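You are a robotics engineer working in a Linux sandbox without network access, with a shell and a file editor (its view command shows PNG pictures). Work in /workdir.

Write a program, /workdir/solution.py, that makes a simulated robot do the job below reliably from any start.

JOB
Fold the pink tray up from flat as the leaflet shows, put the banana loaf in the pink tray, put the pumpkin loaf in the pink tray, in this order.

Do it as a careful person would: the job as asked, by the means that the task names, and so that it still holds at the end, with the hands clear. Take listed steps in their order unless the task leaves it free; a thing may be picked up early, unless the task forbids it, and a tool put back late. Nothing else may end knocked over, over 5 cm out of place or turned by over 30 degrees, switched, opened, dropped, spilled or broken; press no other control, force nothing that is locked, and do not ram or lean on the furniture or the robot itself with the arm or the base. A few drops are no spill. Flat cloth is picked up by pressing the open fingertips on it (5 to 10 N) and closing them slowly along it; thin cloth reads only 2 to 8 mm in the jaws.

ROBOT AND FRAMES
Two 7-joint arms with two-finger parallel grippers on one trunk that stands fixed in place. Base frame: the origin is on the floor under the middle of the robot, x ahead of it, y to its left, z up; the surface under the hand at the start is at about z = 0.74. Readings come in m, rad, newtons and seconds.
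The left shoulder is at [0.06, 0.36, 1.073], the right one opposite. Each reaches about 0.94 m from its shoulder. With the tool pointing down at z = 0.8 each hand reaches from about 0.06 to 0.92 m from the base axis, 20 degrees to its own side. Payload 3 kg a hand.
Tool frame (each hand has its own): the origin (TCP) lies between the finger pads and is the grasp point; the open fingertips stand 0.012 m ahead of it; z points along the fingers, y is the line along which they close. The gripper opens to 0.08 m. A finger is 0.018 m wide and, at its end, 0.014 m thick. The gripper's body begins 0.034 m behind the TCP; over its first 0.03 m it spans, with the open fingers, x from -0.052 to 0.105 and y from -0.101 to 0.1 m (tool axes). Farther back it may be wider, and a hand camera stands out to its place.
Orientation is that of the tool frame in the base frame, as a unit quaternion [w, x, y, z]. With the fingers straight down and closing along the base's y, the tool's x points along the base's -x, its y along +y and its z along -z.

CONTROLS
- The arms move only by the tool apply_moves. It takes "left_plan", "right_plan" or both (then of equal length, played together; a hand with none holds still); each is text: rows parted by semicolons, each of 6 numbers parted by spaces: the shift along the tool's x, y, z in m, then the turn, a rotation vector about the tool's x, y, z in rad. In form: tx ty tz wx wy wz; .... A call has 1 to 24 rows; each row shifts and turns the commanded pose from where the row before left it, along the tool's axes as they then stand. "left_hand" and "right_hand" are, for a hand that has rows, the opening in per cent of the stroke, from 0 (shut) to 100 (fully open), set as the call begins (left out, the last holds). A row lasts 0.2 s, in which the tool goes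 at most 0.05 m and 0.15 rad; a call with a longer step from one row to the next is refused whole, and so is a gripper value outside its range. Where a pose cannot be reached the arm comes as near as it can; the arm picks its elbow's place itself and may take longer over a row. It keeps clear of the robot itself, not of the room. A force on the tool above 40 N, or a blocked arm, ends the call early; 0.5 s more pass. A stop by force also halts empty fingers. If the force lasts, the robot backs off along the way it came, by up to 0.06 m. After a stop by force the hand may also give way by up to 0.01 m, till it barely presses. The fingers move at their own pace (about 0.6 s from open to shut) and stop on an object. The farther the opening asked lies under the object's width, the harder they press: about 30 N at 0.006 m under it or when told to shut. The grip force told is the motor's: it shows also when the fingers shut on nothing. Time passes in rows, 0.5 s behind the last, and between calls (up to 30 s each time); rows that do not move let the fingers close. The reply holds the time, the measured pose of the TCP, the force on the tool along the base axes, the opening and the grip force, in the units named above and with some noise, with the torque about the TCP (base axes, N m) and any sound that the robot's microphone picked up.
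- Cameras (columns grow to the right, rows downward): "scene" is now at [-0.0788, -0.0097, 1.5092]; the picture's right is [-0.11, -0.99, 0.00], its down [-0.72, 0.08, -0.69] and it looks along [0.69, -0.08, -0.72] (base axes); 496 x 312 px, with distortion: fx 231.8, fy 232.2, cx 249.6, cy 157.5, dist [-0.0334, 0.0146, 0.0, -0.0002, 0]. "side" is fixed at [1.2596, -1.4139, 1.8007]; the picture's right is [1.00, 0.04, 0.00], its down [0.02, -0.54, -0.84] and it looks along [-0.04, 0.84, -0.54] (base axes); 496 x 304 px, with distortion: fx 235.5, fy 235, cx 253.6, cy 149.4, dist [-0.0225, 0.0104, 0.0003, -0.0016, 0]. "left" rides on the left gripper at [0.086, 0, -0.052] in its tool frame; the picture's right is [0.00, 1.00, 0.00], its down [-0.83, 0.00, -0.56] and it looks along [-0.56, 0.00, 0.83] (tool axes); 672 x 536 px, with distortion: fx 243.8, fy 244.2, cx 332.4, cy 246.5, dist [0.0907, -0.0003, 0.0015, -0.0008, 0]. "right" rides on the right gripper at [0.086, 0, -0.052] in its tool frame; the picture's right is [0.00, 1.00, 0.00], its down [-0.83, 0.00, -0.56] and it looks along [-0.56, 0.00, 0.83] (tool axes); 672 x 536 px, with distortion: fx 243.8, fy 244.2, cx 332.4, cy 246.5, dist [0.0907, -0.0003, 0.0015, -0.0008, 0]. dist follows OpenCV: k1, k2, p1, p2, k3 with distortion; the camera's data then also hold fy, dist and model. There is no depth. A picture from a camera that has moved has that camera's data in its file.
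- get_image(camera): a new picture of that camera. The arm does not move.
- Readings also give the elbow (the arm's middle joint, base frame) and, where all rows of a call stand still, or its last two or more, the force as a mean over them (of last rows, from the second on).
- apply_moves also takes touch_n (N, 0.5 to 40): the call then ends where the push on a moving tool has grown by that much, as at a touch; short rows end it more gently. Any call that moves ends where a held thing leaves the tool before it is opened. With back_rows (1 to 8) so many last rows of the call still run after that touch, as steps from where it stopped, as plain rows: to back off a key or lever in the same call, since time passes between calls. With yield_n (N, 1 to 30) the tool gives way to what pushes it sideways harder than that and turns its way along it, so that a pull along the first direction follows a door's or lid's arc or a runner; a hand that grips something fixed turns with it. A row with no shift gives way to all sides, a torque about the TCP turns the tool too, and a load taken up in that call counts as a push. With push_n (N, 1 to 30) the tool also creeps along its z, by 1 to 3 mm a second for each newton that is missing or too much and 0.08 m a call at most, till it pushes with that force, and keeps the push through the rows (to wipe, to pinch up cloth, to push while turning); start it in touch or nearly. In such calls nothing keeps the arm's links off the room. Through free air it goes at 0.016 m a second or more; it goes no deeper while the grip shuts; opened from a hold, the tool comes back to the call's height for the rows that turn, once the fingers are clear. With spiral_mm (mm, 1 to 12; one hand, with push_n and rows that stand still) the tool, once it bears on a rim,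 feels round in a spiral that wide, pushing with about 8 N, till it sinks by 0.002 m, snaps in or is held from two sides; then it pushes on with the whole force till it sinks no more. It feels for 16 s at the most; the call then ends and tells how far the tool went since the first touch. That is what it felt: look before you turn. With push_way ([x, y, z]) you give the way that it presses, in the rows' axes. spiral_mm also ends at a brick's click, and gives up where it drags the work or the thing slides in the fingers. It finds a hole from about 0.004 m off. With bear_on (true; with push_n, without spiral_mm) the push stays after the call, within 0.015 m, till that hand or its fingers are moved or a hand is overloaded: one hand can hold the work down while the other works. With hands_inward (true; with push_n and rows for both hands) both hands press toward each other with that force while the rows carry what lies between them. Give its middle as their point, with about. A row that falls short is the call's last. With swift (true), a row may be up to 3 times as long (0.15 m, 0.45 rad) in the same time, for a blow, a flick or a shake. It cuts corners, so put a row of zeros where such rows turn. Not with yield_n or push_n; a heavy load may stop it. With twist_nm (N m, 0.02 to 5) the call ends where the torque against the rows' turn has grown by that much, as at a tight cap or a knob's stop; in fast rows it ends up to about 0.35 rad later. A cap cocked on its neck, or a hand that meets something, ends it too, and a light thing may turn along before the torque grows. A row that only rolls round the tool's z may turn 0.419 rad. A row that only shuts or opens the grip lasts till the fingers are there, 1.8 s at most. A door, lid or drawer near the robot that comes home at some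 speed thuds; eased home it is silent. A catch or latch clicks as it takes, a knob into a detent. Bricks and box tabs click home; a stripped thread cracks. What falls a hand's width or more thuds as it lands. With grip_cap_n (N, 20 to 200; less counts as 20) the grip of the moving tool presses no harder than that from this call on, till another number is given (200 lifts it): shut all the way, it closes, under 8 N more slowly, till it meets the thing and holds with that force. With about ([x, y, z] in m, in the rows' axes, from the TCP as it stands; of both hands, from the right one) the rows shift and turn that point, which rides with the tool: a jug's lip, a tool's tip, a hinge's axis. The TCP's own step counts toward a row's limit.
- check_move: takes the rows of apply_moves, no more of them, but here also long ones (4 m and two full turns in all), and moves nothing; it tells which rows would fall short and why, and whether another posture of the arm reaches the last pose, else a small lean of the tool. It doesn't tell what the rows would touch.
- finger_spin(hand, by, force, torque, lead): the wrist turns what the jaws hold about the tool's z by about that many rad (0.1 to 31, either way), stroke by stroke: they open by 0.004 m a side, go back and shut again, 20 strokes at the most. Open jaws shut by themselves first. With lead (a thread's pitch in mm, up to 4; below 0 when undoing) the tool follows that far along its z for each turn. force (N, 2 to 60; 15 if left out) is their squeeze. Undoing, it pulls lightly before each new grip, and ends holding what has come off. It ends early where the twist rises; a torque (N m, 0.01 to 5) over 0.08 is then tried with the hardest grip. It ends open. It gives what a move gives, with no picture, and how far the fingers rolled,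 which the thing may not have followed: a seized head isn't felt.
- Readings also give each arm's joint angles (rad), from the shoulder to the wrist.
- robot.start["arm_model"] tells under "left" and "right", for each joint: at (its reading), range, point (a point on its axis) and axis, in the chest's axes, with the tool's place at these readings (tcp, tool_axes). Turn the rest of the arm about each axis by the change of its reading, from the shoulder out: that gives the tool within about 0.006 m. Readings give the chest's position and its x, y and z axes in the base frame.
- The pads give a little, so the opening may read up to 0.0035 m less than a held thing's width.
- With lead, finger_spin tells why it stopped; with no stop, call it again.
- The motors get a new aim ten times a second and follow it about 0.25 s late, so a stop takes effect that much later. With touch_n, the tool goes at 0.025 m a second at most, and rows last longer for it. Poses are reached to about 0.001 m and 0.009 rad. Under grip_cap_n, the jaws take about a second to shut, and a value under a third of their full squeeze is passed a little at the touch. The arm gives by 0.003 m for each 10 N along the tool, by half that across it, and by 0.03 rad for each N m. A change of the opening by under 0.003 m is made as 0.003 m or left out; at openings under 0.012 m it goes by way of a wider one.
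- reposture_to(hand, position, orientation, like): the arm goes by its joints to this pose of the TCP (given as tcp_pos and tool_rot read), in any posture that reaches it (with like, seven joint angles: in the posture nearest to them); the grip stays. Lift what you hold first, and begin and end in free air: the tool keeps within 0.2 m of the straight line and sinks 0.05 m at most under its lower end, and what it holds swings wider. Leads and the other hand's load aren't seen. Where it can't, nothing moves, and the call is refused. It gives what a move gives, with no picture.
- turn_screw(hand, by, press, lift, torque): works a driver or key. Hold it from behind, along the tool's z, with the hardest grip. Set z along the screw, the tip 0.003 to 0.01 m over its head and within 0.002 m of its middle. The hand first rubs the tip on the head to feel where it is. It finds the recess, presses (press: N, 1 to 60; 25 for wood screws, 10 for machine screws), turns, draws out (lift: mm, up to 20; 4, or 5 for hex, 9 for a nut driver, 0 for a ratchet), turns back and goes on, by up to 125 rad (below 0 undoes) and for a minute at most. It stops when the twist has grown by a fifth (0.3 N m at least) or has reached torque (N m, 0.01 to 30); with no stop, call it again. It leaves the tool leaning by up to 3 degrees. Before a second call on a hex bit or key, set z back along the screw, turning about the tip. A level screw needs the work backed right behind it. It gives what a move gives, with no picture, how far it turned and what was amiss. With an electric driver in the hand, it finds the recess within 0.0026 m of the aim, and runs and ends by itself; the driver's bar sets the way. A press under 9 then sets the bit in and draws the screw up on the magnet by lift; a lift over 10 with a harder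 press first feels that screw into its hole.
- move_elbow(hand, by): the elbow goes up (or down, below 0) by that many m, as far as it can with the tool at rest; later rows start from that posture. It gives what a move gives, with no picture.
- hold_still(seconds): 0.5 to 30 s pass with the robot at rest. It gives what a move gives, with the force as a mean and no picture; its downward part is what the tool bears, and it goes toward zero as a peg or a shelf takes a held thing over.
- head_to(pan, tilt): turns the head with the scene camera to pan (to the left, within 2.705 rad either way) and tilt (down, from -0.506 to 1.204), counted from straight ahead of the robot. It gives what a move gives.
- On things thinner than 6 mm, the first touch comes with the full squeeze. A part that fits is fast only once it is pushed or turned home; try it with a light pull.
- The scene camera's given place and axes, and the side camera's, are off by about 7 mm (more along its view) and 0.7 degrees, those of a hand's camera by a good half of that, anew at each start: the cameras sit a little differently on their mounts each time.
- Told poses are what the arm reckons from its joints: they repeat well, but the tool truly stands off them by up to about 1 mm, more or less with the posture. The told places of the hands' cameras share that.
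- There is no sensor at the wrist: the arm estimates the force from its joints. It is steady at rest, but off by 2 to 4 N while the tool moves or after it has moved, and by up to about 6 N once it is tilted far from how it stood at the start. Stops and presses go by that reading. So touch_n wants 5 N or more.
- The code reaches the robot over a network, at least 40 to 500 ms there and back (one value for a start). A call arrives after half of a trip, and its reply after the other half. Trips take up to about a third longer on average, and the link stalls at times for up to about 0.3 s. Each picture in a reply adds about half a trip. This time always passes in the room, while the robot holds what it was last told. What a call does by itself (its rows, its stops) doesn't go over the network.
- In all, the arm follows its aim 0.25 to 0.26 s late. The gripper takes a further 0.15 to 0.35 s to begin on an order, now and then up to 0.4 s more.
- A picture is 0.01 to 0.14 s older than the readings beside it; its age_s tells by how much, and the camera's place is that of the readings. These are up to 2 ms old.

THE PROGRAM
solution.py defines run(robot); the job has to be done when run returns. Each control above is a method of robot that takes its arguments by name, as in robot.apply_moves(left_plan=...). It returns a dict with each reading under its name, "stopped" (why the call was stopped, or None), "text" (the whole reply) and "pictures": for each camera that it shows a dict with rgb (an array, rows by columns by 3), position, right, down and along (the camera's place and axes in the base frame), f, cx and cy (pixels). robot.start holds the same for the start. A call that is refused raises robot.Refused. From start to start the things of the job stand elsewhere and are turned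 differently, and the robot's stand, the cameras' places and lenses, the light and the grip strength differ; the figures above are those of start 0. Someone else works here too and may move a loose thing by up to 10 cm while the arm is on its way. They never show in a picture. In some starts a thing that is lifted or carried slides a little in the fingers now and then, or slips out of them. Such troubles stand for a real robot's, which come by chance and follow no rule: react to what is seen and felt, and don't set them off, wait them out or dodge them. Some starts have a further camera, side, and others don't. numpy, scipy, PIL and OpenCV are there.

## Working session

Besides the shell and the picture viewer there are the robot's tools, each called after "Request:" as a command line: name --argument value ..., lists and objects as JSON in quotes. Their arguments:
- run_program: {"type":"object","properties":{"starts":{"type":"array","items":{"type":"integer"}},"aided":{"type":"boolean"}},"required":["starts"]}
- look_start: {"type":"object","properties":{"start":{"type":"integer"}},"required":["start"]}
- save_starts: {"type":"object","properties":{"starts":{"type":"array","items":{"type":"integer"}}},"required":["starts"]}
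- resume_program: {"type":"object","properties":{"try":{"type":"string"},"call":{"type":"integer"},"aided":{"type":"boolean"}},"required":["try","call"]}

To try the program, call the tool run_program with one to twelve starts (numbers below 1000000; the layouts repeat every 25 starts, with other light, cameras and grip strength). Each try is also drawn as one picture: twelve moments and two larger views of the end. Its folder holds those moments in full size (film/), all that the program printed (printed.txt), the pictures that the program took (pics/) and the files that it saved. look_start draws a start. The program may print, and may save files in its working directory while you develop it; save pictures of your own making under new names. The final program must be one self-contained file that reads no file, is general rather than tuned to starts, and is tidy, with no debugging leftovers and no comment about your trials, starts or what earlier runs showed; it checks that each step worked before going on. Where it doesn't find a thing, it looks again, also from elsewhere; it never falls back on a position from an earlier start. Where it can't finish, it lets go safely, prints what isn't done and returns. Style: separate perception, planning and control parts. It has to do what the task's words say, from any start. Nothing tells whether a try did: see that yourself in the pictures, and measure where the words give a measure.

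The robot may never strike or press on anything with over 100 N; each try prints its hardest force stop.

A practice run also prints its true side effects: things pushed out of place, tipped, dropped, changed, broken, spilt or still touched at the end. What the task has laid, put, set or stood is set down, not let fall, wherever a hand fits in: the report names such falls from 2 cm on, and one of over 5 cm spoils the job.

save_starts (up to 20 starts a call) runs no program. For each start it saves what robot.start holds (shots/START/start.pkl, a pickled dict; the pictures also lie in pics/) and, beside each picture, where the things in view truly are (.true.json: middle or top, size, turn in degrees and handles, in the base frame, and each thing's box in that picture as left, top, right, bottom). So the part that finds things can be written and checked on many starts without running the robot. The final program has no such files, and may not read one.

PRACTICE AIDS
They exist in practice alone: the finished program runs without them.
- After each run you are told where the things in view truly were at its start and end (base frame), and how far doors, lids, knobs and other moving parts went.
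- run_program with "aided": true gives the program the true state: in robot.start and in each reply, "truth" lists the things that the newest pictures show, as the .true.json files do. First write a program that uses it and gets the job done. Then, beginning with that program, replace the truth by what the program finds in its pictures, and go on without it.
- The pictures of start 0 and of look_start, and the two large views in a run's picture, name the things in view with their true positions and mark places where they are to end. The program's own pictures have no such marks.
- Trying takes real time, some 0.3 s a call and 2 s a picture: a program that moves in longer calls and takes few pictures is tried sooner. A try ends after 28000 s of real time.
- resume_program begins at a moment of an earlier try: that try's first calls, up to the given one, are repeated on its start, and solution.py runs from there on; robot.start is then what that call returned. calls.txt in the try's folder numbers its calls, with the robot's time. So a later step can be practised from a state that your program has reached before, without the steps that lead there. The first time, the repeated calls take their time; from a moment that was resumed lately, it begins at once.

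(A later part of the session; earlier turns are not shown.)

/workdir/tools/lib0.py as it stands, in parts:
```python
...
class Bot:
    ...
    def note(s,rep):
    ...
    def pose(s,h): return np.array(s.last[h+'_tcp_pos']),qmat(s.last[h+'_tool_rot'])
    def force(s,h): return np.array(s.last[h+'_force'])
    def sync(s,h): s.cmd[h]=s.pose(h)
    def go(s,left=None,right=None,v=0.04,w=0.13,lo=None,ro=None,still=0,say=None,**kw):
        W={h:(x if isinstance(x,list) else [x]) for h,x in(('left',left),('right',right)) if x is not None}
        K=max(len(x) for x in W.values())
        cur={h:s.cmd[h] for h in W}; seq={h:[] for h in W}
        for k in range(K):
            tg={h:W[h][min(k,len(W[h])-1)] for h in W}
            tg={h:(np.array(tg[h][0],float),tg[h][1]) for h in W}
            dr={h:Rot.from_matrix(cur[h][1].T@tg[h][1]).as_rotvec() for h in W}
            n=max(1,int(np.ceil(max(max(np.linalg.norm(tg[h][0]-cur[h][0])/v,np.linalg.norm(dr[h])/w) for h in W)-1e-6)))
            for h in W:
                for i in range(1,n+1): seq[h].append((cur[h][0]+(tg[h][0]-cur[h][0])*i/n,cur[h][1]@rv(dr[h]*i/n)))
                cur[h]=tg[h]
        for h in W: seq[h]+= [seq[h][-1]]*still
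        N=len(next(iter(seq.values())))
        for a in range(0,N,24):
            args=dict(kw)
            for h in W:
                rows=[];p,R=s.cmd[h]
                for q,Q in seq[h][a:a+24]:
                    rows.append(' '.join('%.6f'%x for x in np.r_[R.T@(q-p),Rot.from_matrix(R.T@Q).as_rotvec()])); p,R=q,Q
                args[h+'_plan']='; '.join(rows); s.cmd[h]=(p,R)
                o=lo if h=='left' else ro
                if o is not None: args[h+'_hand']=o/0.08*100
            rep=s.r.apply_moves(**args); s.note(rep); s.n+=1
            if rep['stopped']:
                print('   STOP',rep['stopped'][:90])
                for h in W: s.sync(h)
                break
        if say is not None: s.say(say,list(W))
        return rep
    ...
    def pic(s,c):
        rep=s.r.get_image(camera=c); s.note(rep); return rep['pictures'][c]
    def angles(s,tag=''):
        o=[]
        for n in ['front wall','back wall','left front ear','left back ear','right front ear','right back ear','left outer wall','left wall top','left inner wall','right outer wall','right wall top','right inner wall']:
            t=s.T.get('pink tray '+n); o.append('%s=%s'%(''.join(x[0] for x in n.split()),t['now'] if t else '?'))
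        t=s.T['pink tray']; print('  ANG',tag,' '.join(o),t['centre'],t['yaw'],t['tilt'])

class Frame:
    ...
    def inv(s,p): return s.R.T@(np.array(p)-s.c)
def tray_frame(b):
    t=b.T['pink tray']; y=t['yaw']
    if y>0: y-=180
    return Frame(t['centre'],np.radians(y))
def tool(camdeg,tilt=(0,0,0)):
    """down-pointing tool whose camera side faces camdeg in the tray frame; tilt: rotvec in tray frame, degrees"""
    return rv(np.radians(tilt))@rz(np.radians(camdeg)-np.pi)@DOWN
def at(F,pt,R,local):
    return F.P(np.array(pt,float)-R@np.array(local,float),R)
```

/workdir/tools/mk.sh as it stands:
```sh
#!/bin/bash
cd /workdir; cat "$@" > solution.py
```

View /workdir/tmp/a.png

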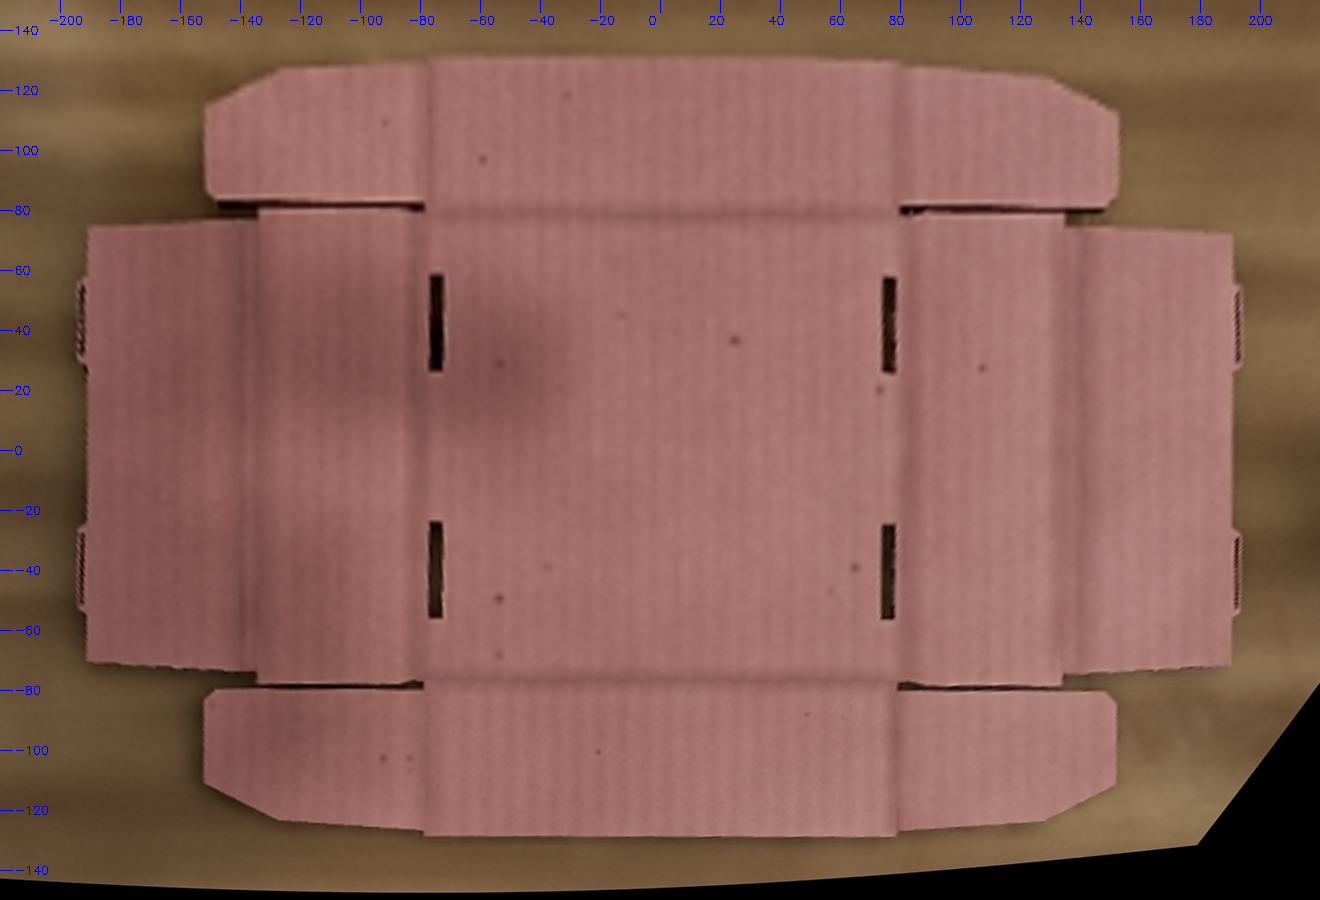

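View /workdir/tmp/b.png

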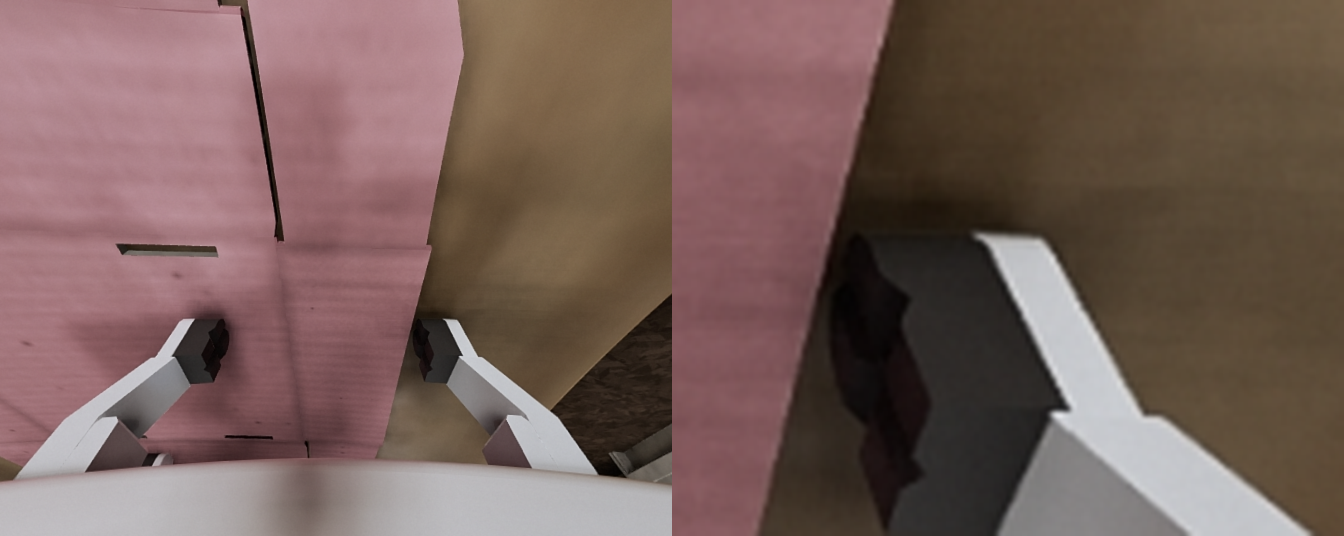

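```bash
cd /workdir; cat > tools/e2.py <<'EOF'
def run(robot):
    b=Bot(robot); F=tray_frame(b)
    RL=tool(180); RR=tool(0,(3,0,0))
    pad=np.array([0,0.04*np.sign(-RR[1,1]),0.012]); tip=[0,0,0.012]
    b.go(left=at(F,[-0.11,0.05,0.1],RL,tip),right=at(F,[0.04,-0.142,0.1],RR,pad),lo=0.03)
    b.go(left=at(F,[-0.11,0.05,0.012],RL,tip),right=at(F,[0.04,-0.142,0.012],RR,pad))
    b.go(right=at(F,[0.04,-0.142,-0.004],RR,pad),v=0.002,touch_n=6)
    p,R=b.pose('right'); q=F.inv(p+R@pad); print('pad',q); z0=q[2]
    b.go(left=at(F,[-0.11,0.05,-0.004],RL,tip),v=0.002,touch_n=6)
    b.go(left=b.cmd['left'],still=6,push_n=10,bear_on=True)
    b.go(right=at(F,[0.04,-0.132,z0+0.0002],RR,pad),v=0.003,say='near')
    def arc(a,r,dz=0):
        a=np.radians(a); return at(F,[0.04,-0.079-r*np.cos(a),z0+0.0002+r*np.sin(a)+dz],RR,pad)
    for r in (0.050,0.049,0.048):
        b.go(right=arc(0,r),v=0.001,say='push')
    b.pic('right'); b.angles()
    a0=0
    for a in (5,10,20,30,45,60):
        b.go(right=[arc(x,0.048-x*0.00005) for x in np.linspace(a0,a,4)[1:]],v=0.003,say='arc%d'%a); b.angles(a); a0=a
    b.pic('right'); b.angles()
EOF
tools/mk.sh tools/lib0.py tools/e2.py
```

```text
(no output)
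```

Request:
run_program --starts '[0]' --aided true

```text
start 0: the program ran to its end; ended at 23 s after 17 calls; force stops 0; side effects: sale tray left side is still touched; picture: runs/004_start0/film.png
truly, at the start (base frame, m): pink tray middle [0.682, 0.131, 0.741], turned -91.0 degrees; banana loaf middle [0.662, -0.221, 0.771], turned 102.0 degrees; pink tray inside top [0.686, 0.131, 0.743], turned -91.0 degrees; pumpkin loaf middle [0.572, -0.239, 0.771], turned 102.0 degrees; loaf board middle [0.617, -0.23, 0.744], turned 102.0 degrees; pink tray left front ear middle [0.58, 0.248, 0.741], turned to 0.0 degrees (shut 90.0, open 0.0); pink tray left outer wall middle [0.684, 0.241, 0.741], turned to 0.0 degrees (shut 90.0, open 0.0); pink tray left wall top middle [0.684, 0.271, 0.741], turned to 0.0 degrees (shut 90.0, open 0.0); pink tray left inner wall middle [0.685, 0.3, 0.741], turned to 0.0 degrees (shut 90.0, open 0.0); pink tray front wall middle [0.577, 0.132, 0.741], turned to 0.0 degrees (shut 90.0, open 0.0); pink tray left back ear middle [0.788, 0.245, 0.741], turned to 0.0 degrees (shut 90.0, open 0.0); pink tray right front ear middle [0.577, 0.017, 0.741], turned to 0.0 degrees (shut 90.0, open 0.0); pink tray back wall middle [0.788, 0.129, 0.741], turned to -0.0 degrees (shut 90.0, open 0.0); pink tray right inner wall middle [0.68, -0.038, 0.741], turned to 0.0 degrees (shut 90.0, open 0.0); pink tray right outer wall middle [0.681, 0.021, 0.741], turned to 0.0 degrees (shut 90.0, open 0.0); pink tray right wall top middle [0.681, -0.009, 0.741], turned to 0.0 degrees (shut 90.0, open 0.0)
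truly, at the end (base frame, m): pink tray middle [0.686, 0.13, 0.742], turned -90.0 degrees; banana loaf middle [0.662, -0.221, 0.771], turned 102.0 degrees; pink tray inside top [0.69, 0.13, 0.743], turned -90.0 degrees; pumpkin loaf middle [0.572, -0.239, 0.771], turned 102.0 degrees; pink tray left outer wall middle [0.686, 0.24, 0.741], turned to -0.0 degrees (shut 90.0, open 0.0); pink tray left back ear middle [0.791, 0.245, 0.742], turned to 1.1 degrees (shut 90.0, open 0.0); pink tray left wall top middle [0.686, 0.27, 0.741], turned to 0.1 degrees (shut 90.0, open 0.0); pink tray front wall middle [0.58, 0.131, 0.742], turned to 1.2 degrees (shut 90.0, open 0.0); pink tray left inner wall middle [0.687, 0.299, 0.742], turned to -0.0 degrees (shut 90.0, open 0.0); pink tray right front ear middle [0.581, 0.015, 0.742], turned to -0.0 degrees (shut 90.0, open 0.0); pink tray right outer wall middle [0.685, 0.02, 0.742], turned to 0.1 degrees (shut 90.0, open 0.0); pink tray back wall middle [0.791, 0.13, 0.742], turned to 0.0 degrees (shut 90.0, open 0.0); pink tray right wall top middle [0.685, -0.01, 0.742], turned to -0.0 degrees (shut 90.0, open 0.0); pink tray left front ear middle [0.582, 0.246, 0.743], turned to 1.1 degrees (shut 90.0, open 0.0); pink tray right inner wall middle [0.685, -0.039, 0.742], turned to -0.0 degrees (shut 90.0, open 0.0); pink tray right back ear middle [0.789, 0.014, 0.742], turned to -0.0 degrees (shut 90.0, open 0.0)
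truly, parts that move: pink tray left front ear turns from 90 (shut) to 0 (open) degrees: 0 at the start, 0 to 1.1 on the way, 1.1 at the end; pink tray left outer wall turns from 90 (shut) to 0 (open) degrees: 0 at the start, 0 to 1.1 on the way, -0 at the end; pink tray left wall top turns from 90 (shut) to 0 (open) degrees: 0 at the start, 0 to 0.1 on the way, 0.1 at the end; pink tray left inner wall turns from 90 (shut) to 0 (open) degrees: 0 at the start, 0 to 0 on the way, -0 at the end; pink tray front wall turns from 90 (shut) to 0 (open) degrees: 0 at the start, 0 to 1.4 on the way, 1.2 at the end; pink tray left back ear turns from 90 (shut) to 0 (open) degrees: 0 at the start, 0 to 1.1 on the way, 1.1 at the end; pink tray right front ear turns from 90 (shut) to 0 (open) degrees: 0 at the start, 0 to 0 on the way, -0 at the end; pink tray back wall turns from 90 (shut) to 0 (open) degrees: -0 at the start, -0 to -0 on the way, 0 at the end
   STOP stopped in row 7 (right hand): the force on the tool changed by as much as was asked; the 
pad [ 0.0398 -0.1413  0.0012]
   STOP stopped in row 7 (left hand): the force on the tool changed by as much as was asked; the c
near t=12.0 r p=[0.5879 0.0924 0.7552] err=[-0.7 -0.2 -0.3] rerr=0.004 F=[-0.2 -1.1 -0.6] op=0.0800 
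push t=13.2 r p=[0.5905 0.0928 0.7556] err=[-1.1  0.2  0.1] rerr=0.004 F=[-0.8  0.  -1.3] op=0.0800 
push t=14.0 r p=[0.5918 0.0925 0.7556] err=[-0.8 -0.1  0.1] rerr=0.003 F=[-1.1 -0.9 -1.2] op=0.0800 
push t=14.8 r p=[0.5921 0.0924 0.7557] err=[-1.5 -0.1  0.2] rerr=0.003 F=[-2.  -0.8 -1.8] op=0.0800 
  ANG  fw=0.1 bw=0.0 lfe=0.0 lbe=0.0 rfe=0.0 rbe=0.0 low=0.0 lwt=0.0 liw=-0.0 row=0.0 rwt=-0.0 riw=-0.0 [0.685, 0.13, 0.742] -90.0 0
arc5 t=16.2 r p=[0.593  0.0923 0.759 ] err=[-1.1 -0.2 -0.7] rerr=0.004 F=[-2.3 -1.1 -1.9] op=0.0800 
  ANG 5 fw=1.4 bw=0.0 lfe=1.0 lbe=1.0 rfe=0.0 rbe=0.0 low=1.1 lwt=0.0 liw=-0.0 row=0.0 rwt=-0.0 riw=-0.0 [0.685, 0.13, 0.743] -90.0 1
arc10 t=17.4 r p=[0.5946 0.092  0.7639] err=[-0.3 -0.5  0.2] rerr=0.004 F=[-0.5 -0.5 -1.1] op=0.0800 
  ANG 10 fw=1.2 bw=-0.0 lfe=1.1 lbe=1.1 rfe=-0.0 rbe=-0.0 low=-0.0 lwt=0.1 liw=-0.0 row=0.1 rwt=-0.0 riw=-0.0 [0.686, 0.13, 0.742] -90.0 0
arc20 t=18.6 r p=[0.5972 0.0927 0.7715] err=[-0.3  0.2 -0.1] rerr=0.004 F=[ 0.6 -0.3 -0.7] op=0.0800 
  ANG 20 fw=1.2 bw=-0.0 lfe=1.1 lbe=1.1 rfe=-0.0 rbe=-0.0 low=-0.0 lwt=0.1 liw=-0.0 row=0.1 rwt=-0.0 riw=-0.0 [0.686, 0.13, 0.742] -90.0 0
arc30 t=19.8 r p=[0.6013 0.0921 0.7785] err=[-0.1 -0.3 -0.2] rerr=0.004 F=[ 0.4  0.7 -1.6] op=0.0800 
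  ANG 30 fw=1.2 bw=0.0 lfe=1.1 lbe=1.1 rfe=-0.0 rbe=-0.0 low=-0.0 lwt=0.1 liw=-0.0 row=0.1 rwt=-0.0 riw=-0.0 [0.686, 0.13, 0.742] -90.0 0
arc45 t=21.5 r p=[0.6087 0.0929 0.788 ] err=[-0.6  0.6  0.2] rerr=0.004 F=[ 1.  -0.8 -0.9] op=0.0800 
  ANG 45 fw=1.2 bw=0.0 lfe=1.1 lbe=1.1 rfe=-0.0 rbe=-0.0 low=-0.0 lwt=0.1 liw=-0.0 row=0.1 rwt=-0.0 riw=-0.0 [0.686, 0.13, 0.742] -90.0 0
arc60 t=23.3 r p=[0.6185 0.0918 0.794 ] err=[-0.6 -0.3 -0.5] rerr=0.004 F=[ 0.5 -0.3 -1. ] op=0.0800 
  ANG 60 fw=1.2 bw=0.0 lfe=1.1 lbe=1.1 rfe=-0.0 rbe=-0.0 low=-0.0 lwt=0.1 liw=-0.0 row=0.1 rwt=-0.0 riw=-0.0 [0.686, 0.13, 0.742] -90.0 0
  ANG  fw=1.2 bw=0.0 lfe=1.1 lbe=1.1 rfe=-0.0 rbe=-0.0 low=-0.0 lwt=0.1 liw=-0.0 row=0.1 rwt=-0.0 riw=-0.0 [0.686, 0.13, 0.742] -90.0 0
```

```bash
cd /workdir; python3 - <<'EOF'
s=open('tools/lib0.py').read()
s=s.replace("print('   STOP',rep['stopped'][:90])","if 'as much as was asked' not in rep['stopped']: print('   STOP',rep['stopped'][:160])")
s=s.replace("o.append('%s=%s'%(''.join(x[0] for x in n.split()),t['now'] if t else '?'))","\n            if not t or abs(t['now'])>0.5: o.append('%s=%s'%(''.join(x[0] for x in n.split()),t['now'] if t else '?'))")
open('tools/lib0.py','w').write(s)
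EOF
cat > tools/e2.py <<'EOF'
def run(robot):
    b=Bot(robot); F=tray_frame(b)
    RL=tool(180); RR=tool(0,(3,0,0)); X=0.066
    pad=np.array([0,0.04*np.sign(-RR[1,1]),0.012]); tip=[0,0,0.012]
    b.go(left=at(F,[-0.06,-0.015,0.1],RL,tip),right=at(F,[X,-0.142,0.1],RR,pad),lo=0.08)
    b.go(left=at(F,[-0.06,-0.015,0.012],RL,tip),right=at(F,[X,-0.142,0.012],RR,pad),say='pre')
    b.go(right=at(F,[X,-0.142,-0.004],RR,pad),v=0.002,touch_n=6)
    p,R=b.pose('right'); q=F.inv(p+R@pad); print('pad',q); z0=q[2]
    b.go(left=at(F,[-0.06,-0.015,-0.004],RL,tip),v=0.002,touch_n=6)
    b.go(left=b.cmd['left'],still=6,push_n=15,bear_on=True)
    b.go(right=at(F,[X,-0.132,z0+0.0002],RR,pad),v=0.003,say='near')
    def arc(a,r,dz=0):
        a=np.radians(a); return at(F,[X,-0.079-r*np.cos(a),z0+0.0002+r*np.sin(a)+dz],RR,pad)
    for r in (0.050,0.048):
        b.go(right=arc(0,r),v=0.001,say='push')
    a0=0
    for a in (5,10,20,30,40):
        b.go(right=[arc(x,0.048-x*0.00005) for x in np.linspace(a0,a,4)[1:]],v=0.003,say='arc%d'%a); b.angles(a); a0=a
    b.pic('right')
    b.go(right=arc(40,0.06),v=0.003,say='rel'); b.angles()
    b.note(robot.hold_still(seconds=10)); b.angles()
EOF
tools/mk.sh tools/lib0.py tools/e2.py
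```

```text
(no output)
```

Request:
run_program --starts '[0]' --aided true

```text
start 0: the program ran to its end; ended at 33 s after 16 calls; force stops 0; side effects: sale tray is still touched; picture: runs/005_start0/film.png
truly, at the start (base frame, m): pink tray middle [0.682, 0.131, 0.741], turned -91.0 degrees; banana loaf middle [0.662, -0.221, 0.771], turned 102.0 degrees; pink tray inside top [0.686, 0.131, 0.743], turned -91.0 degrees; pumpkin loaf middle [0.572, -0.239, 0.771], turned 102.0 degrees; loaf board middle [0.617, -0.23, 0.744], turned 102.0 degrees; pink tray left front ear middle [0.58, 0.248, 0.741], turned to 0.0 degrees (shut 90.0, open 0.0); pink tray left outer wall middle [0.684, 0.241, 0.741], turned to 0.0 degrees (shut 90.0, open 0.0); pink tray left wall top middle [0.684, 0.271, 0.741], turned to 0.0 degrees (shut 90.0, open 0.0); pink tray left inner wall middle [0.685, 0.3, 0.741], turned to 0.0 degrees (shut 90.0, open 0.0); pink tray front wall middle [0.577, 0.132, 0.741], turned to 0.0 degrees (shut 90.0, open 0.0); pink tray left back ear middle [0.788, 0.245, 0.741], turned to 0.0 degrees (shut 90.0, open 0.0); pink tray right front ear middle [0.577, 0.017, 0.741], turned to 0.0 degrees (shut 90.0, open 0.0); pink tray back wall middle [0.788, 0.129, 0.741], turned to -0.0 degrees (shut 90.0, open 0.0); pink tray right inner wall middle [0.68, -0.038, 0.741], turned to 0.0 degrees (shut 90.0, open 0.0); pink tray right outer wall middle [0.681, 0.021, 0.741], turned to 0.0 degrees (shut 90.0, open 0.0); pink tray right wall top middle [0.681, -0.009, 0.741], turned to 0.0 degrees (shut 90.0, open 0.0)
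truly, at the end (base frame, m): pink tray middle [0.685, 0.131, 0.741], turned -90.0 degrees; banana loaf middle [0.662, -0.221, 0.771], turned 102.0 degrees; pink tray inside top [0.689, 0.131, 0.743], turned -90.0 degrees; pumpkin loaf middle [0.572, -0.239, 0.771], turned 102.0 degrees; pink tray left outer wall middle [0.685, 0.241, 0.742], turned to 0.0 degrees (shut 90.0, open 0.0); pink tray right front ear middle [0.58, 0.015, 0.742], turned to 0.0 degrees (shut 90.0, open 0.0); pink tray left wall top middle [0.685, 0.27, 0.742], turned to -0.0 degrees (shut 90.0, open 0.0); pink tray front wall middle [0.579, 0.131, 0.742], turned to 0.3 degrees (shut 90.0, open 0.0); pink tray left front ear middle [0.581, 0.246, 0.742], turned to 0.0 degrees (shut 90.0, open 0.0); pink tray left inner wall middle [0.685, 0.3, 0.742], turned to -0.0 degrees (shut 90.0, open 0.0); pink tray right outer wall middle [0.684, 0.021, 0.742], turned to -0.0 degrees (shut 90.0, open 0.0); pink tray right wall top middle [0.684, -0.009, 0.742], turned to -0.0 degrees (shut 90.0, open 0.0); pink tray left back ear middle [0.789, 0.246, 0.742], turned to 0.0 degrees (shut 90.0, open 0.0); pink tray back wall middle [0.79, 0.13, 0.742], turned to 0.0 degrees (shut 90.0, open 0.0); pink tray right inner wall middle [0.684, -0.039, 0.742], turned to -0.0 degrees (shut 90.0, open 0.0); pink tray right back ear middle [0.789, 0.015, 0.742], turned to -0.0 degrees (shut 90.0, open 0.0)
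truly, parts that move: pink tray left front ear turns from 90 (shut) to 0 (open) degrees: 0 at the start, 0 to 0 on the way, 0 at the end; pink tray left outer wall turns from 90 (shut) to 0 (open) degrees: 0 at the start, 0 to 0 on the way, 0 at the end; pink tray left wall top turns from 90 (shut) to 0 (open) degrees: 0 at the start, 0 to 0 on the way, -0 at the end; pink tray left inner wall turns from 90 (shut) to 0 (open) degrees: 0 at the start, 0 to 0 on the way, -0 at the end; pink tray front wall turns from 90 (shut) to 0 (open) degrees: 0 at the start, 0 to 3.1 on the way, 0.3 at the end; pink tray left back ear turns from 90 (shut) to 0 (open) degrees: 0 at the start, 0 to 0 on the way, 0 at the end; pink tray right front ear turns from 90 (shut) to 0 (open) degrees: 0 at the start, 0 to 0 on the way, 0 at the end; pink tray back wall turns from 90 (shut) to 0 (open) degrees: -0 at the start, -0 to -0 on the way, 0 at the end
pre t=5.3 l p=[0.6685 0.1916 0.7634] err=[ 0.5  0.3 -0.6] rerr=0.000 F=[ 0.5 -0.1 -0.9] op=0.0800 
pre t=5.3 r p=[0.5787 0.0671 0.766 ] err=[ 0.5  0.3 -0.1] rerr=0.007 F=[-0.4 -0.7 -1. ] op=0.0800 
pad [ 0.066  -0.1418  0.0011]
near t=12.6 r p=[0.5882 0.0664 0.7559] err=[ 0.  -0.2  0.6] rerr=0.007 F=[-0.2 -0.2 -1.4] op=0.0800 
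push t=13.8 r p=[0.59   0.0671 0.7552] err=[-1.2  0.5 -0.1] rerr=0.005 F=[-1.7 -0.4 -0.9] op=0.0800 
push t=14.7 r p=[0.5913 0.0665 0.7556] err=[-1.9 -0.   0.3] rerr=0.004 F=[-3.3 -1.  -1. ] op=0.0800 
arc5 t=16.0 r p=[0.5922 0.0664 0.7583] err=[-1.4 -0.1 -1.2] rerr=0.005 F=[-2.2 -2.3 -1.7] op=0.0800 
  ANG 5 fw=3.1 [0.684, 0.131, 0.741] -90.0 0
arc10 t=17.4 r p=[0.5944 0.0663 0.7642] err=[-0.  -0.2  0.6] rerr=0.006 F=[-0.3 -0.3 -1. ] op=0.0800 
  ANG 10  [0.685, 0.131, 0.741] -90.0 0
arc20 t=18.6 r p=[0.5971 0.0667 0.7709] err=[ 0.1  0.2 -0.5] rerr=0.006 F=[ 0.7 -0.2 -1. ] op=0.0800 
  ANG 20  [0.685, 0.131, 0.741] -90.0 0
arc30 t=19.8 r p=[0.6005 0.067  0.7787] err=[-0.4  0.6  0.1] rerr=0.005 F=[ 0.8  1.  -1.8] op=0.0800 
  ANG 30  [0.685, 0.131, 0.741] -90.0 0
arc40 t=20.9 r p=[0.6056 0.0662 0.7852] err=[-0.3 -0.1  0.3] rerr=0.006 F=[ 0.6 -0.6 -0.7] op=0.0800 
  ANG 40  [0.685, 0.131, 0.741] -90.0 0
rel t=22.7 r p=[0.5955 0.0667 0.7937] err=[ 0.3  0.2 -0.2] rerr=0.006 F=[ 1.5 -1.  -1.1] op=0.0800 
  ANG   [0.685, 0.131, 0.741] -90.0 0
  ANG   [0.685, 0.131, 0.741] -90.0 0
```

```bash
cd /workdir; cat > tools/e2.py <<'EOF'
def run(robot):
    b=Bot(robot); F=tray_frame(b)
    RL=tool(180); RR=tool(0,(3,0,0)); X=0.066
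    pad=np.array([0,0.04*np.sign(-RR[1,1]),0.012]); tip=[0,0,0.012]
    b.go(left=at(F,[-0.06,-0.015,0.1],RL,tip),right=at(F,[X,-0.142,0.1],RR,pad),lo=0.08)
    b.go(left=at(F,[-0.06,-0.015,0.012],RL,tip),right=at(F,[X,-0.142,0.012],RR,pad))
    b.go(right=at(F,[X,-0.142,-0.004],RR,pad),v=0.002,touch_n=6)
    p,R=b.pose('right'); q=F.inv(p+R@pad); print('pad',q); z0=q[2]
    b.go(left=at(F,[-0.06,-0.015,-0.004],RL,tip),v=0.002,touch_n=6)
    b.go(left=b.cmd['left'],still=6,push_n=20,bear_on=True,say='hold')
    b.go(right=at(F,[X,-0.130,z0],RR,pad),v=0.003,say='near')
    way=list((F.R@RR).T@F.R@np.array([0,1,0]))
    def show(t):
        p,R=b.pose('right'); print('   pad',np.round(F.inv(p+R@pad)*1e3,1),b.force('right'),b.force('left')); b.angles(t); b.sync('right')
    b.go(right=b.cmd['right'],still=5,push_n=6,push_way=way); show('push')
    for i in range(6):
        p,R=b.cmd['right']
        b.go(right=(p+[0,0,0.005],R),v=0.001,push_n=6,push_way=way); show(i)
    b.pic('right')
    p,R=b.cmd['right']
    b.go(right=(p+[-0.025,0,0],R),v=0.003,say='rel'); b.angles()
    b.note(robot.hold_still(seconds=10)); b.angles()
EOF
tools/mk.sh tools/lib0.py tools/e2.py
```

```text
(no output)
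```

Request:
run_program --starts '[0]' --aided true

```text
start 0: the program ran to its end; ended at 37 s after 16 calls; force stops 0; side effects: sale tray is still touched; picture: runs/006_start0/film.png
truly, at the start (base frame, m): pink tray middle [0.682, 0.131, 0.741], turned -91.0 degrees; banana loaf middle [0.662, -0.221, 0.771], turned 102.0 degrees; pink tray inside top [0.686, 0.131, 0.743], turned -91.0 degrees; pumpkin loaf middle [0.572, -0.239, 0.771], turned 102.0 degrees; loaf board middle [0.617, -0.23, 0.744], turned 102.0 degrees; pink tray left front ear middle [0.58, 0.248, 0.741], turned to 0.0 degrees (shut 90.0, open 0.0); pink tray left outer wall middle [0.684, 0.241, 0.741], turned to 0.0 degrees (shut 90.0, open 0.0); pink tray left wall top middle [0.684, 0.271, 0.741], turned to 0.0 degrees (shut 90.0, open 0.0); pink tray left inner wall middle [0.685, 0.3, 0.741], turned to 0.0 degrees (shut 90.0, open 0.0); pink tray front wall middle [0.577, 0.132, 0.741], turned to 0.0 degrees (shut 90.0, open 0.0); pink tray left back ear middle [0.788, 0.245, 0.741], turned to 0.0 degrees (shut 90.0, open 0.0); pink tray right front ear middle [0.577, 0.017, 0.741], turned to 0.0 degrees (shut 90.0, open 0.0); pink tray back wall middle [0.788, 0.129, 0.741], turned to -0.0 degrees (shut 90.0, open 0.0); pink tray right inner wall middle [0.68, -0.038, 0.741], turned to 0.0 degrees (shut 90.0, open 0.0); pink tray right outer wall middle [0.681, 0.021, 0.741], turned to 0.0 degrees (shut 90.0, open 0.0); pink tray right wall top middle [0.681, -0.009, 0.741], turned to 0.0 degrees (shut 90.0, open 0.0)
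truly, at the end (base frame, m): pink tray middle [0.685, 0.131, 0.741], turned -90.0 degrees; banana loaf middle [0.662, -0.221, 0.771], turned 102.0 degrees; pink tray inside top [0.689, 0.131, 0.743], turned -90.0 degrees; pumpkin loaf middle [0.572, -0.239, 0.771], turned 102.0 degrees; pink tray left outer wall middle [0.686, 0.241, 0.742], turned to 0.0 degrees (shut 90.0, open 0.0); pink tray right front ear middle [0.581, 0.015, 0.742], turned to 0.0 degrees (shut 90.0, open 0.0); pink tray left wall top middle [0.686, 0.271, 0.742], turned to -0.0 degrees (shut 90.0, open 0.0); pink tray front wall middle [0.58, 0.131, 0.742], turned to 0.4 degrees (shut 90.0, open 0.0); pink tray right outer wall middle [0.685, 0.021, 0.742], turned to -0.0 degrees (shut 90.0, open 0.0); pink tray left front ear middle [0.581, 0.246, 0.742], turned to 0.0 degrees (shut 90.0, open 0.0); pink tray right wall top middle [0.685, -0.009, 0.742], turned to -0.0 degrees (shut 90.0, open 0.0); pink tray left inner wall middle [0.686, 0.3, 0.742], turned to -0.0 degrees (shut 90.0, open 0.0); pink tray right inner wall middle [0.685, -0.039, 0.742], turned to -0.0 degrees (shut 90.0, open 0.0); pink tray left back ear middle [0.79, 0.246, 0.742], turned to 0.0 degrees (shut 90.0, open 0.0); pink tray back wall middle [0.791, 0.13, 0.742], turned to 0.0 degrees (shut 90.0, open 0.0); pink tray right back ear middle [0.789, 0.015, 0.742], turned to -0.0 degrees (shut 90.0, open 0.0)
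truly, parts that move: pink tray left front ear turns from 90 (shut) to 0 (open) degrees: 0 at the start, 0 to 0 on the way, 0 at the end; pink tray left outer wall turns from 90 (shut) to 0 (open) degrees: 0 at the start, 0 to 0 on the way, 0 at the end; pink tray left wall top turns from 90 (shut) to 0 (open) degrees: 0 at the start, 0 to 0 on the way, -0 at the end; pink tray left inner wall turns from 90 (shut) to 0 (open) degrees: 0 at the start, 0 to 0 on the way, -0 at the end; pink tray front wall turns from 90 (shut) to 0 (open) degrees: 0 at the start, 0 to 4 on the way, 0.4 at the end; pink tray left back ear turns from 90 (shut) to 0 (open) degrees: 0 at the start, 0 to 0 on the way, 0 at the end; pink tray right front ear turns from 90 (shut) to 0 (open) degrees: 0 at the start, 0 to 0 on the way, 0 at the end; pink tray back wall turns from 90 (shut) to 0 (open) degrees: -0 at the start, -0 to -0 on the way, 0 at the end
pad [ 0.066  -0.1418  0.0011]
hold t=11.2 l p=[0.6693 0.1916 0.7551] err=[ 0.4 -0.3 -0.2] rerr=0.003 F=[-3.4  4.2 18.4] op=0.0800 
near t=12.6 r p=[0.5895 0.067  0.7556] err=[-0.7  0.4  0.5] rerr=0.005 F=[ 0.1 -0.6 -0.6] op=0.0800 
   pad [  66.  -127.9    1.6] [-4.8 -1.7  0. ] [-0.5  3.5 19.1]
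  ANG push  [0.684, 0.131, 0.741] -90.0 0
   pad [  66.2 -127.2    5.2] [-5.3 -3.2 -1.8] [ 0.6  3.5 18.8]
  ANG 0 fw=4.0 [0.685, 0.131, 0.741] -90.0 0
   pad [  65.7 -123.1   11.9] [ 0.2 -0.2 -1.2] [ 0.8  3.1 18.9]
  ANG 1  [0.685, 0.131, 0.741] -90.0 0
   pad [  66.  -111.5   15.6] [ 1.  -0.3 -0.8] [ 0.7  3.3 19. ]
  ANG 2  [0.685, 0.131, 0.741] -90.0 0
   pad [ 65.6 -98.6  22. ] [ 0.6 -0.8 -0.6] [ 0.6  3.4 19.2]
  ANG 3  [0.685, 0.131, 0.741] -90.0 0
   pad [ 65.9 -86.7  26.1] [-0.1  0.3 -1. ] [ 0.8  3.2 18.7]
  ANG 4  [0.685, 0.131, 0.741] -90.0 0
   pad [ 66.  -73.6  31.3] [ 0.4 -0.2 -0.7] [ 1.   3.3 18.8]
  ANG 5  [0.685, 0.131, 0.741] -90.0 0
rel t=26.4 r p=[0.6213 0.0666 0.7851] err=[-0.3  1.  -0.3] rerr=0.002 F=[ 0.   0.6 -1.1] op=0.0800 
  ANG   [0.685, 0.131, 0.741] -90.0 0
  ANG   [0.685, 0.131, 0.741] -90.0 0
```

```bash
cd /workdir; cat > tools/e2.py <<'EOF'
def run(robot):
    b=Bot(robot); F=tray_frame(b); tip=[0,0,0.012]
    RL=tool(180); X=0.066
    b.go(left=at(F,[-0.065,0.03,0.1],RL,tip),lo=0.08)
    b.go(left=at(F,[-0.065,0.03,0.012],RL,tip))
    b.go(left=at(F,[-0.065,0.03,-0.004],RL,tip),v=0.002,touch_n=6)
    b.go(left=b.cmd['left'],still=6,push_n=25,bear_on=True,say='hold')
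    def attempt(name,RR,loc,op,force):
        loc=np.array(loc)
        b.go(right=at(F,[X,-0.142,0.08],RR,loc),ro=op)
        b.go(right=at(F,[X,-0.142,0.008],RR,loc))
        b.go(right=at(F,[X,-0.142,-0.004],RR,loc),v=0.002,touch_n=6)
        p,R=b.pose('right'); z0=F.inv(p+R@loc)[2]
        b.go(right=at(F,[X,-0.131,z0-0.0003],RR,loc),v=0.003)
        way=list((F.R@RR).T@F.R@np.array([0,1,0])); out=[]
        def show():
            p,R=b.pose('right'); q=F.inv(p+R@loc)*1e3; f=b.force('right'); a=b.T['pink tray front wall']['now']
            out.append('(%.1f %.1f|%.1f %.1f|%.1f)'%(q[1],q[2],-f[0],f[2],a)); b.sync('right'); return a,q
        b.go(right=b.cmd['right'],still=5,push_n=force,push_way=way); show()
        for i in range(12):
            p,R=b.cmd['right']
            b.go(right=(p+[0,0,0.002],R),v=0.001,push_n=force,push_way=way); a,q=show()
            if q[2]>5 and a<1.5: break
        print(name,force,'z0 %.1f'%(z0*1e3),' '.join(out))
        p,R=b.cmd['right']
        b.go(right=(p+[-0.025,0,0],R),v=0.005); b.angles()
        return a
    for force in (6,12):
        for name,RR,loc,op in (('side',tool(-90),[-0.009,0,0.012],0.0),('outer',tool(0),[0,0.014,0.012],0.0),('pad',tool(0,(2.4,0,0)),[0,0.04,0.012],0.08)):
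            if name=='outer': loc[1]*=np.sign(RR[1,1])
            if name=='pad': loc[1]*=-np.sign(RR[1,1])
            if attempt(name,RR,loc,op,force)>15: return
EOF
tools/mk.sh tools/lib0.py tools/e2.py
```

```text
(no output)
```

Request:
run_program --starts '[0]' --aided true

```text
start 0: the program ran to its end; ended at 122 s after 99 calls; force stops 2, the hardest at 129 N; side effects: none; picture: runs/007_start0/film.png
truly, at the start (base frame, m): pink tray middle [0.682, 0.131, 0.741], turned -91.0 degrees; banana loaf middle [0.662, -0.221, 0.771], turned 102.0 degrees; pink tray inside top [0.686, 0.131, 0.743], turned -91.0 degrees; pumpkin loaf middle [0.572, -0.239, 0.771], turned 102.0 degrees; loaf board middle [0.617, -0.23, 0.744], turned 102.0 degrees; pink tray left front ear middle [0.58, 0.248, 0.741], turned to 0.0 degrees (shut 90.0, open 0.0); pink tray left outer wall middle [0.684, 0.241, 0.741], turned to 0.0 degrees (shut 90.0, open 0.0); pink tray left wall top middle [0.684, 0.271, 0.741], turned to 0.0 degrees (shut 90.0, open 0.0); pink tray left inner wall middle [0.685, 0.3, 0.741], turned to 0.0 degrees (shut 90.0, open 0.0); pink tray front wall middle [0.577, 0.132, 0.741], turned to 0.0 degrees (shut 90.0, open 0.0); pink tray left back ear middle [0.788, 0.245, 0.741], turned to 0.0 degrees (shut 90.0, open 0.0); pink tray right front ear middle [0.577, 0.017, 0.741], turned to 0.0 degrees (shut 90.0, open 0.0); pink tray back wall middle [0.788, 0.129, 0.741], turned to -0.0 degrees (shut 90.0, open 0.0); pink tray right inner wall middle [0.68, -0.038, 0.741], turned to 0.0 degrees (shut 90.0, open 0.0); pink tray right outer wall middle [0.681, 0.021, 0.741], turned to 0.0 degrees (shut 90.0, open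 0.0); pink tray right wall top middle [0.681, -0.009, 0.741], turned to 0.0 degrees (shut 90.0, open 0.0)
truly, at the end (base frame, m): pink tray middle [0.716, 0.132, 0.741], turned -86.0 degrees; banana loaf middle [0.662, -0.221, 0.771], turned 102.0 degrees; pink tray inside top [0.72, 0.132, 0.743], turned -86.0 degrees; pumpkin loaf middle [0.572, -0.239, 0.771], turned 102.0 degrees; pink tray left outer wall middle [0.708, 0.241, 0.742], turned to 0.0 degrees (shut 90.0, open 0.0); pink tray left wall top middle [0.706, 0.271, 0.742], turned to 0.0 degrees (shut 90.0, open 0.0); pink tray front wall middle [0.611, 0.124, 0.741], turned to -0.0 degrees (shut 90.0, open 0.0); pink tray right front ear middle [0.62, 0.009, 0.742], turned to 0.7 degrees (shut 90.0, open 0.0); pink tray left inner wall middle [0.704, 0.3, 0.742], turned to 0.0 degrees (shut 90.0, open 0.0); pink tray left back ear middle [0.812, 0.254, 0.742], turned to 0.1 degrees (shut 90.0, open 0.0); pink tray back wall middle [0.822, 0.139, 0.742], turned to 0.0 degrees (shut 90.0, open 0.0); pink tray left front ear middle [0.604, 0.239, 0.742], turned to 1.0 degrees (shut 90.0, open 0.0); pink tray right outer wall middle [0.724, 0.022, 0.742], turned to 0.1 degrees (shut 90.0, open 0.0); pink tray right wall top middle [0.726, -0.008, 0.742], turned to -0.0 degrees (shut 90.0, open 0.0); pink tray right back ear middle [0.829, 0.024, 0.742], turned to 0.1 degrees (shut 90.0, open 0.0); pink tray right inner wall middle [0.728, -0.037, 0.742], turned to -0.0 degrees (shut 90.0, open 0.0)
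truly, parts that move: pink tray left front ear turns from 90 (shut) to 0 (open) degrees: 0 at the start, 0 to 1 on the way, 1 at the end; pink tray left outer wall turns from 90 (shut) to 0 (open) degrees: 0 at the start, 0 to 0.1 on the way, 0 at the end; pink tray left wall top turns from 90 (shut) to 0 (open) degrees: 0 at the start, 0 to 0 on the way, 0 at the end; pink tray left inner wall turns from 90 (shut) to 0 (open) degrees: 0 at the start, 0 to 0 on the way, 0 at the end; pink tray front wall turns from 90 (shut) to 0 (open) degrees: 0 at the start, 0 to 14.2 on the way, -0 at the end; pink tray left back ear turns from 90 (shut) to 0 (open) degrees: 0 at the start, 0 to 0.1 on the way, 0.1 at the end; pink tray right front ear turns from 90 (shut) to 0 (open) degrees: 0 at the start, 0 to 0.7 on the way, 0.7 at the end; pink tray back wall turns from 90 (shut) to 0 (open) degrees: -0 at the start, -0 to -0 on the way, 0 at the end
 body; short by 0.001 m and 0.0 rad)
   NOTE stops so far: 2, the hardest at 129 N
   NOTE right hand out of reach, approached as far as the arm can: row 1 (row 1: the arm would meet the robot's body; short by 0.001 m and 0.0 rad)
   NOTE stops so far: 2, the hardest at 129 N
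   NOTE right hand out of reach, approached as far as the arm can: row 1 (row 1: the arm would meet the robot's body; short by 0.001 m and 0.0 rad)
   NOTE stops so far: 2, the hardest at 129 N
   NOTE right hand out of reach, approached as far as the arm can: row 1 (row 1: the arm would meet the robot's body; short by 0.001 m and 0.0 rad)
   NOTE stops so far: 2, the hardest at 129 N
   NOTE right hand out of reach, approached as far as the arm can: row 1 (row 1: the arm would meet the robot's body; short by 0.001 m and 0.0 rad)
   NOTE stops so far: 2, the hardest at 129 N
   NOTE right hand out of reach, approached as far as the arm can: row 1 (row 1: the arm would meet the robot's body; short by 0.001 m and 0.0 rad)
   NOTE stops so far: 2, the hardest at 129 N
   NOTE right hand out of reach, approached as far as the arm can: row 1 (row 1: the arm would meet the robot's body; short by 0.001 m and 0.0 rad)
   NOTE stops so far: 2, the hardest at 129 N
   NOTE right hand out of reach, approached as far as the arm can: row 1 (row 1: the arm would meet the robot's body; short by 0.001 m and 0.0 rad)
   NOTE stops so far: 2, the hardest at 129 N
   NOTE right hand out of reach, approached as far as the arm can: row 1 (row 1: the arm would meet the robot's body; short by 0.001 m and 0.0 rad)
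   NOTE stops so far: 2, the hardest at 129 N
   NOTE right hand out of reach, approached as far as the arm can: row 1 (row 1: the arm would meet the robot's body; short by 0.001 m and 0.0 rad)
   NOTE stops so far: 2, the hardest at 129 N
   NOTE right hand out of reach, approached as far as the arm can: row 1 (row 1: the arm would meet the robot's body; short by 0.001 m and 0.0 rad)
   NOTE stops so far: 2, the hardest at 129 N
pad 12 z0 0.8 (-149.5 0.9|-0.1 -0.4|-0.0) (-147.2 1.0|-0.4 -0.2|-0.0) (-146.4 1.1|-0.0 -0.7|-0.0) (-143.8 1.8|-0.2 -0.6|-0.0) (-142.8 2.0|-0.4 -0.4|-0.0) (-142.8 2.0|-0.4 -0.4|-0.0) (-142.8 2.0|-0.4 -0.4|-0.0) (-142.8 2.0|-0.4 -0.4|-0.0) (-142.8 2.0|-0.4 -0.4|-0.0) (-142.8 2.0|-0.4 -0.4|-0.0) (-142.8 2.0|-0.4 -0.4|-0.0) (-142.8 2.0|-0.4 -0.4|-0.0) (-142.8 2.0|-0.4 -0.4|-0.0)
   NOTE stops so far: 2, the hardest at 129 N
  ANG  lfe=1.0 rfe=0.7 [0.716, 0.132, 0.741] -86.0 0
```

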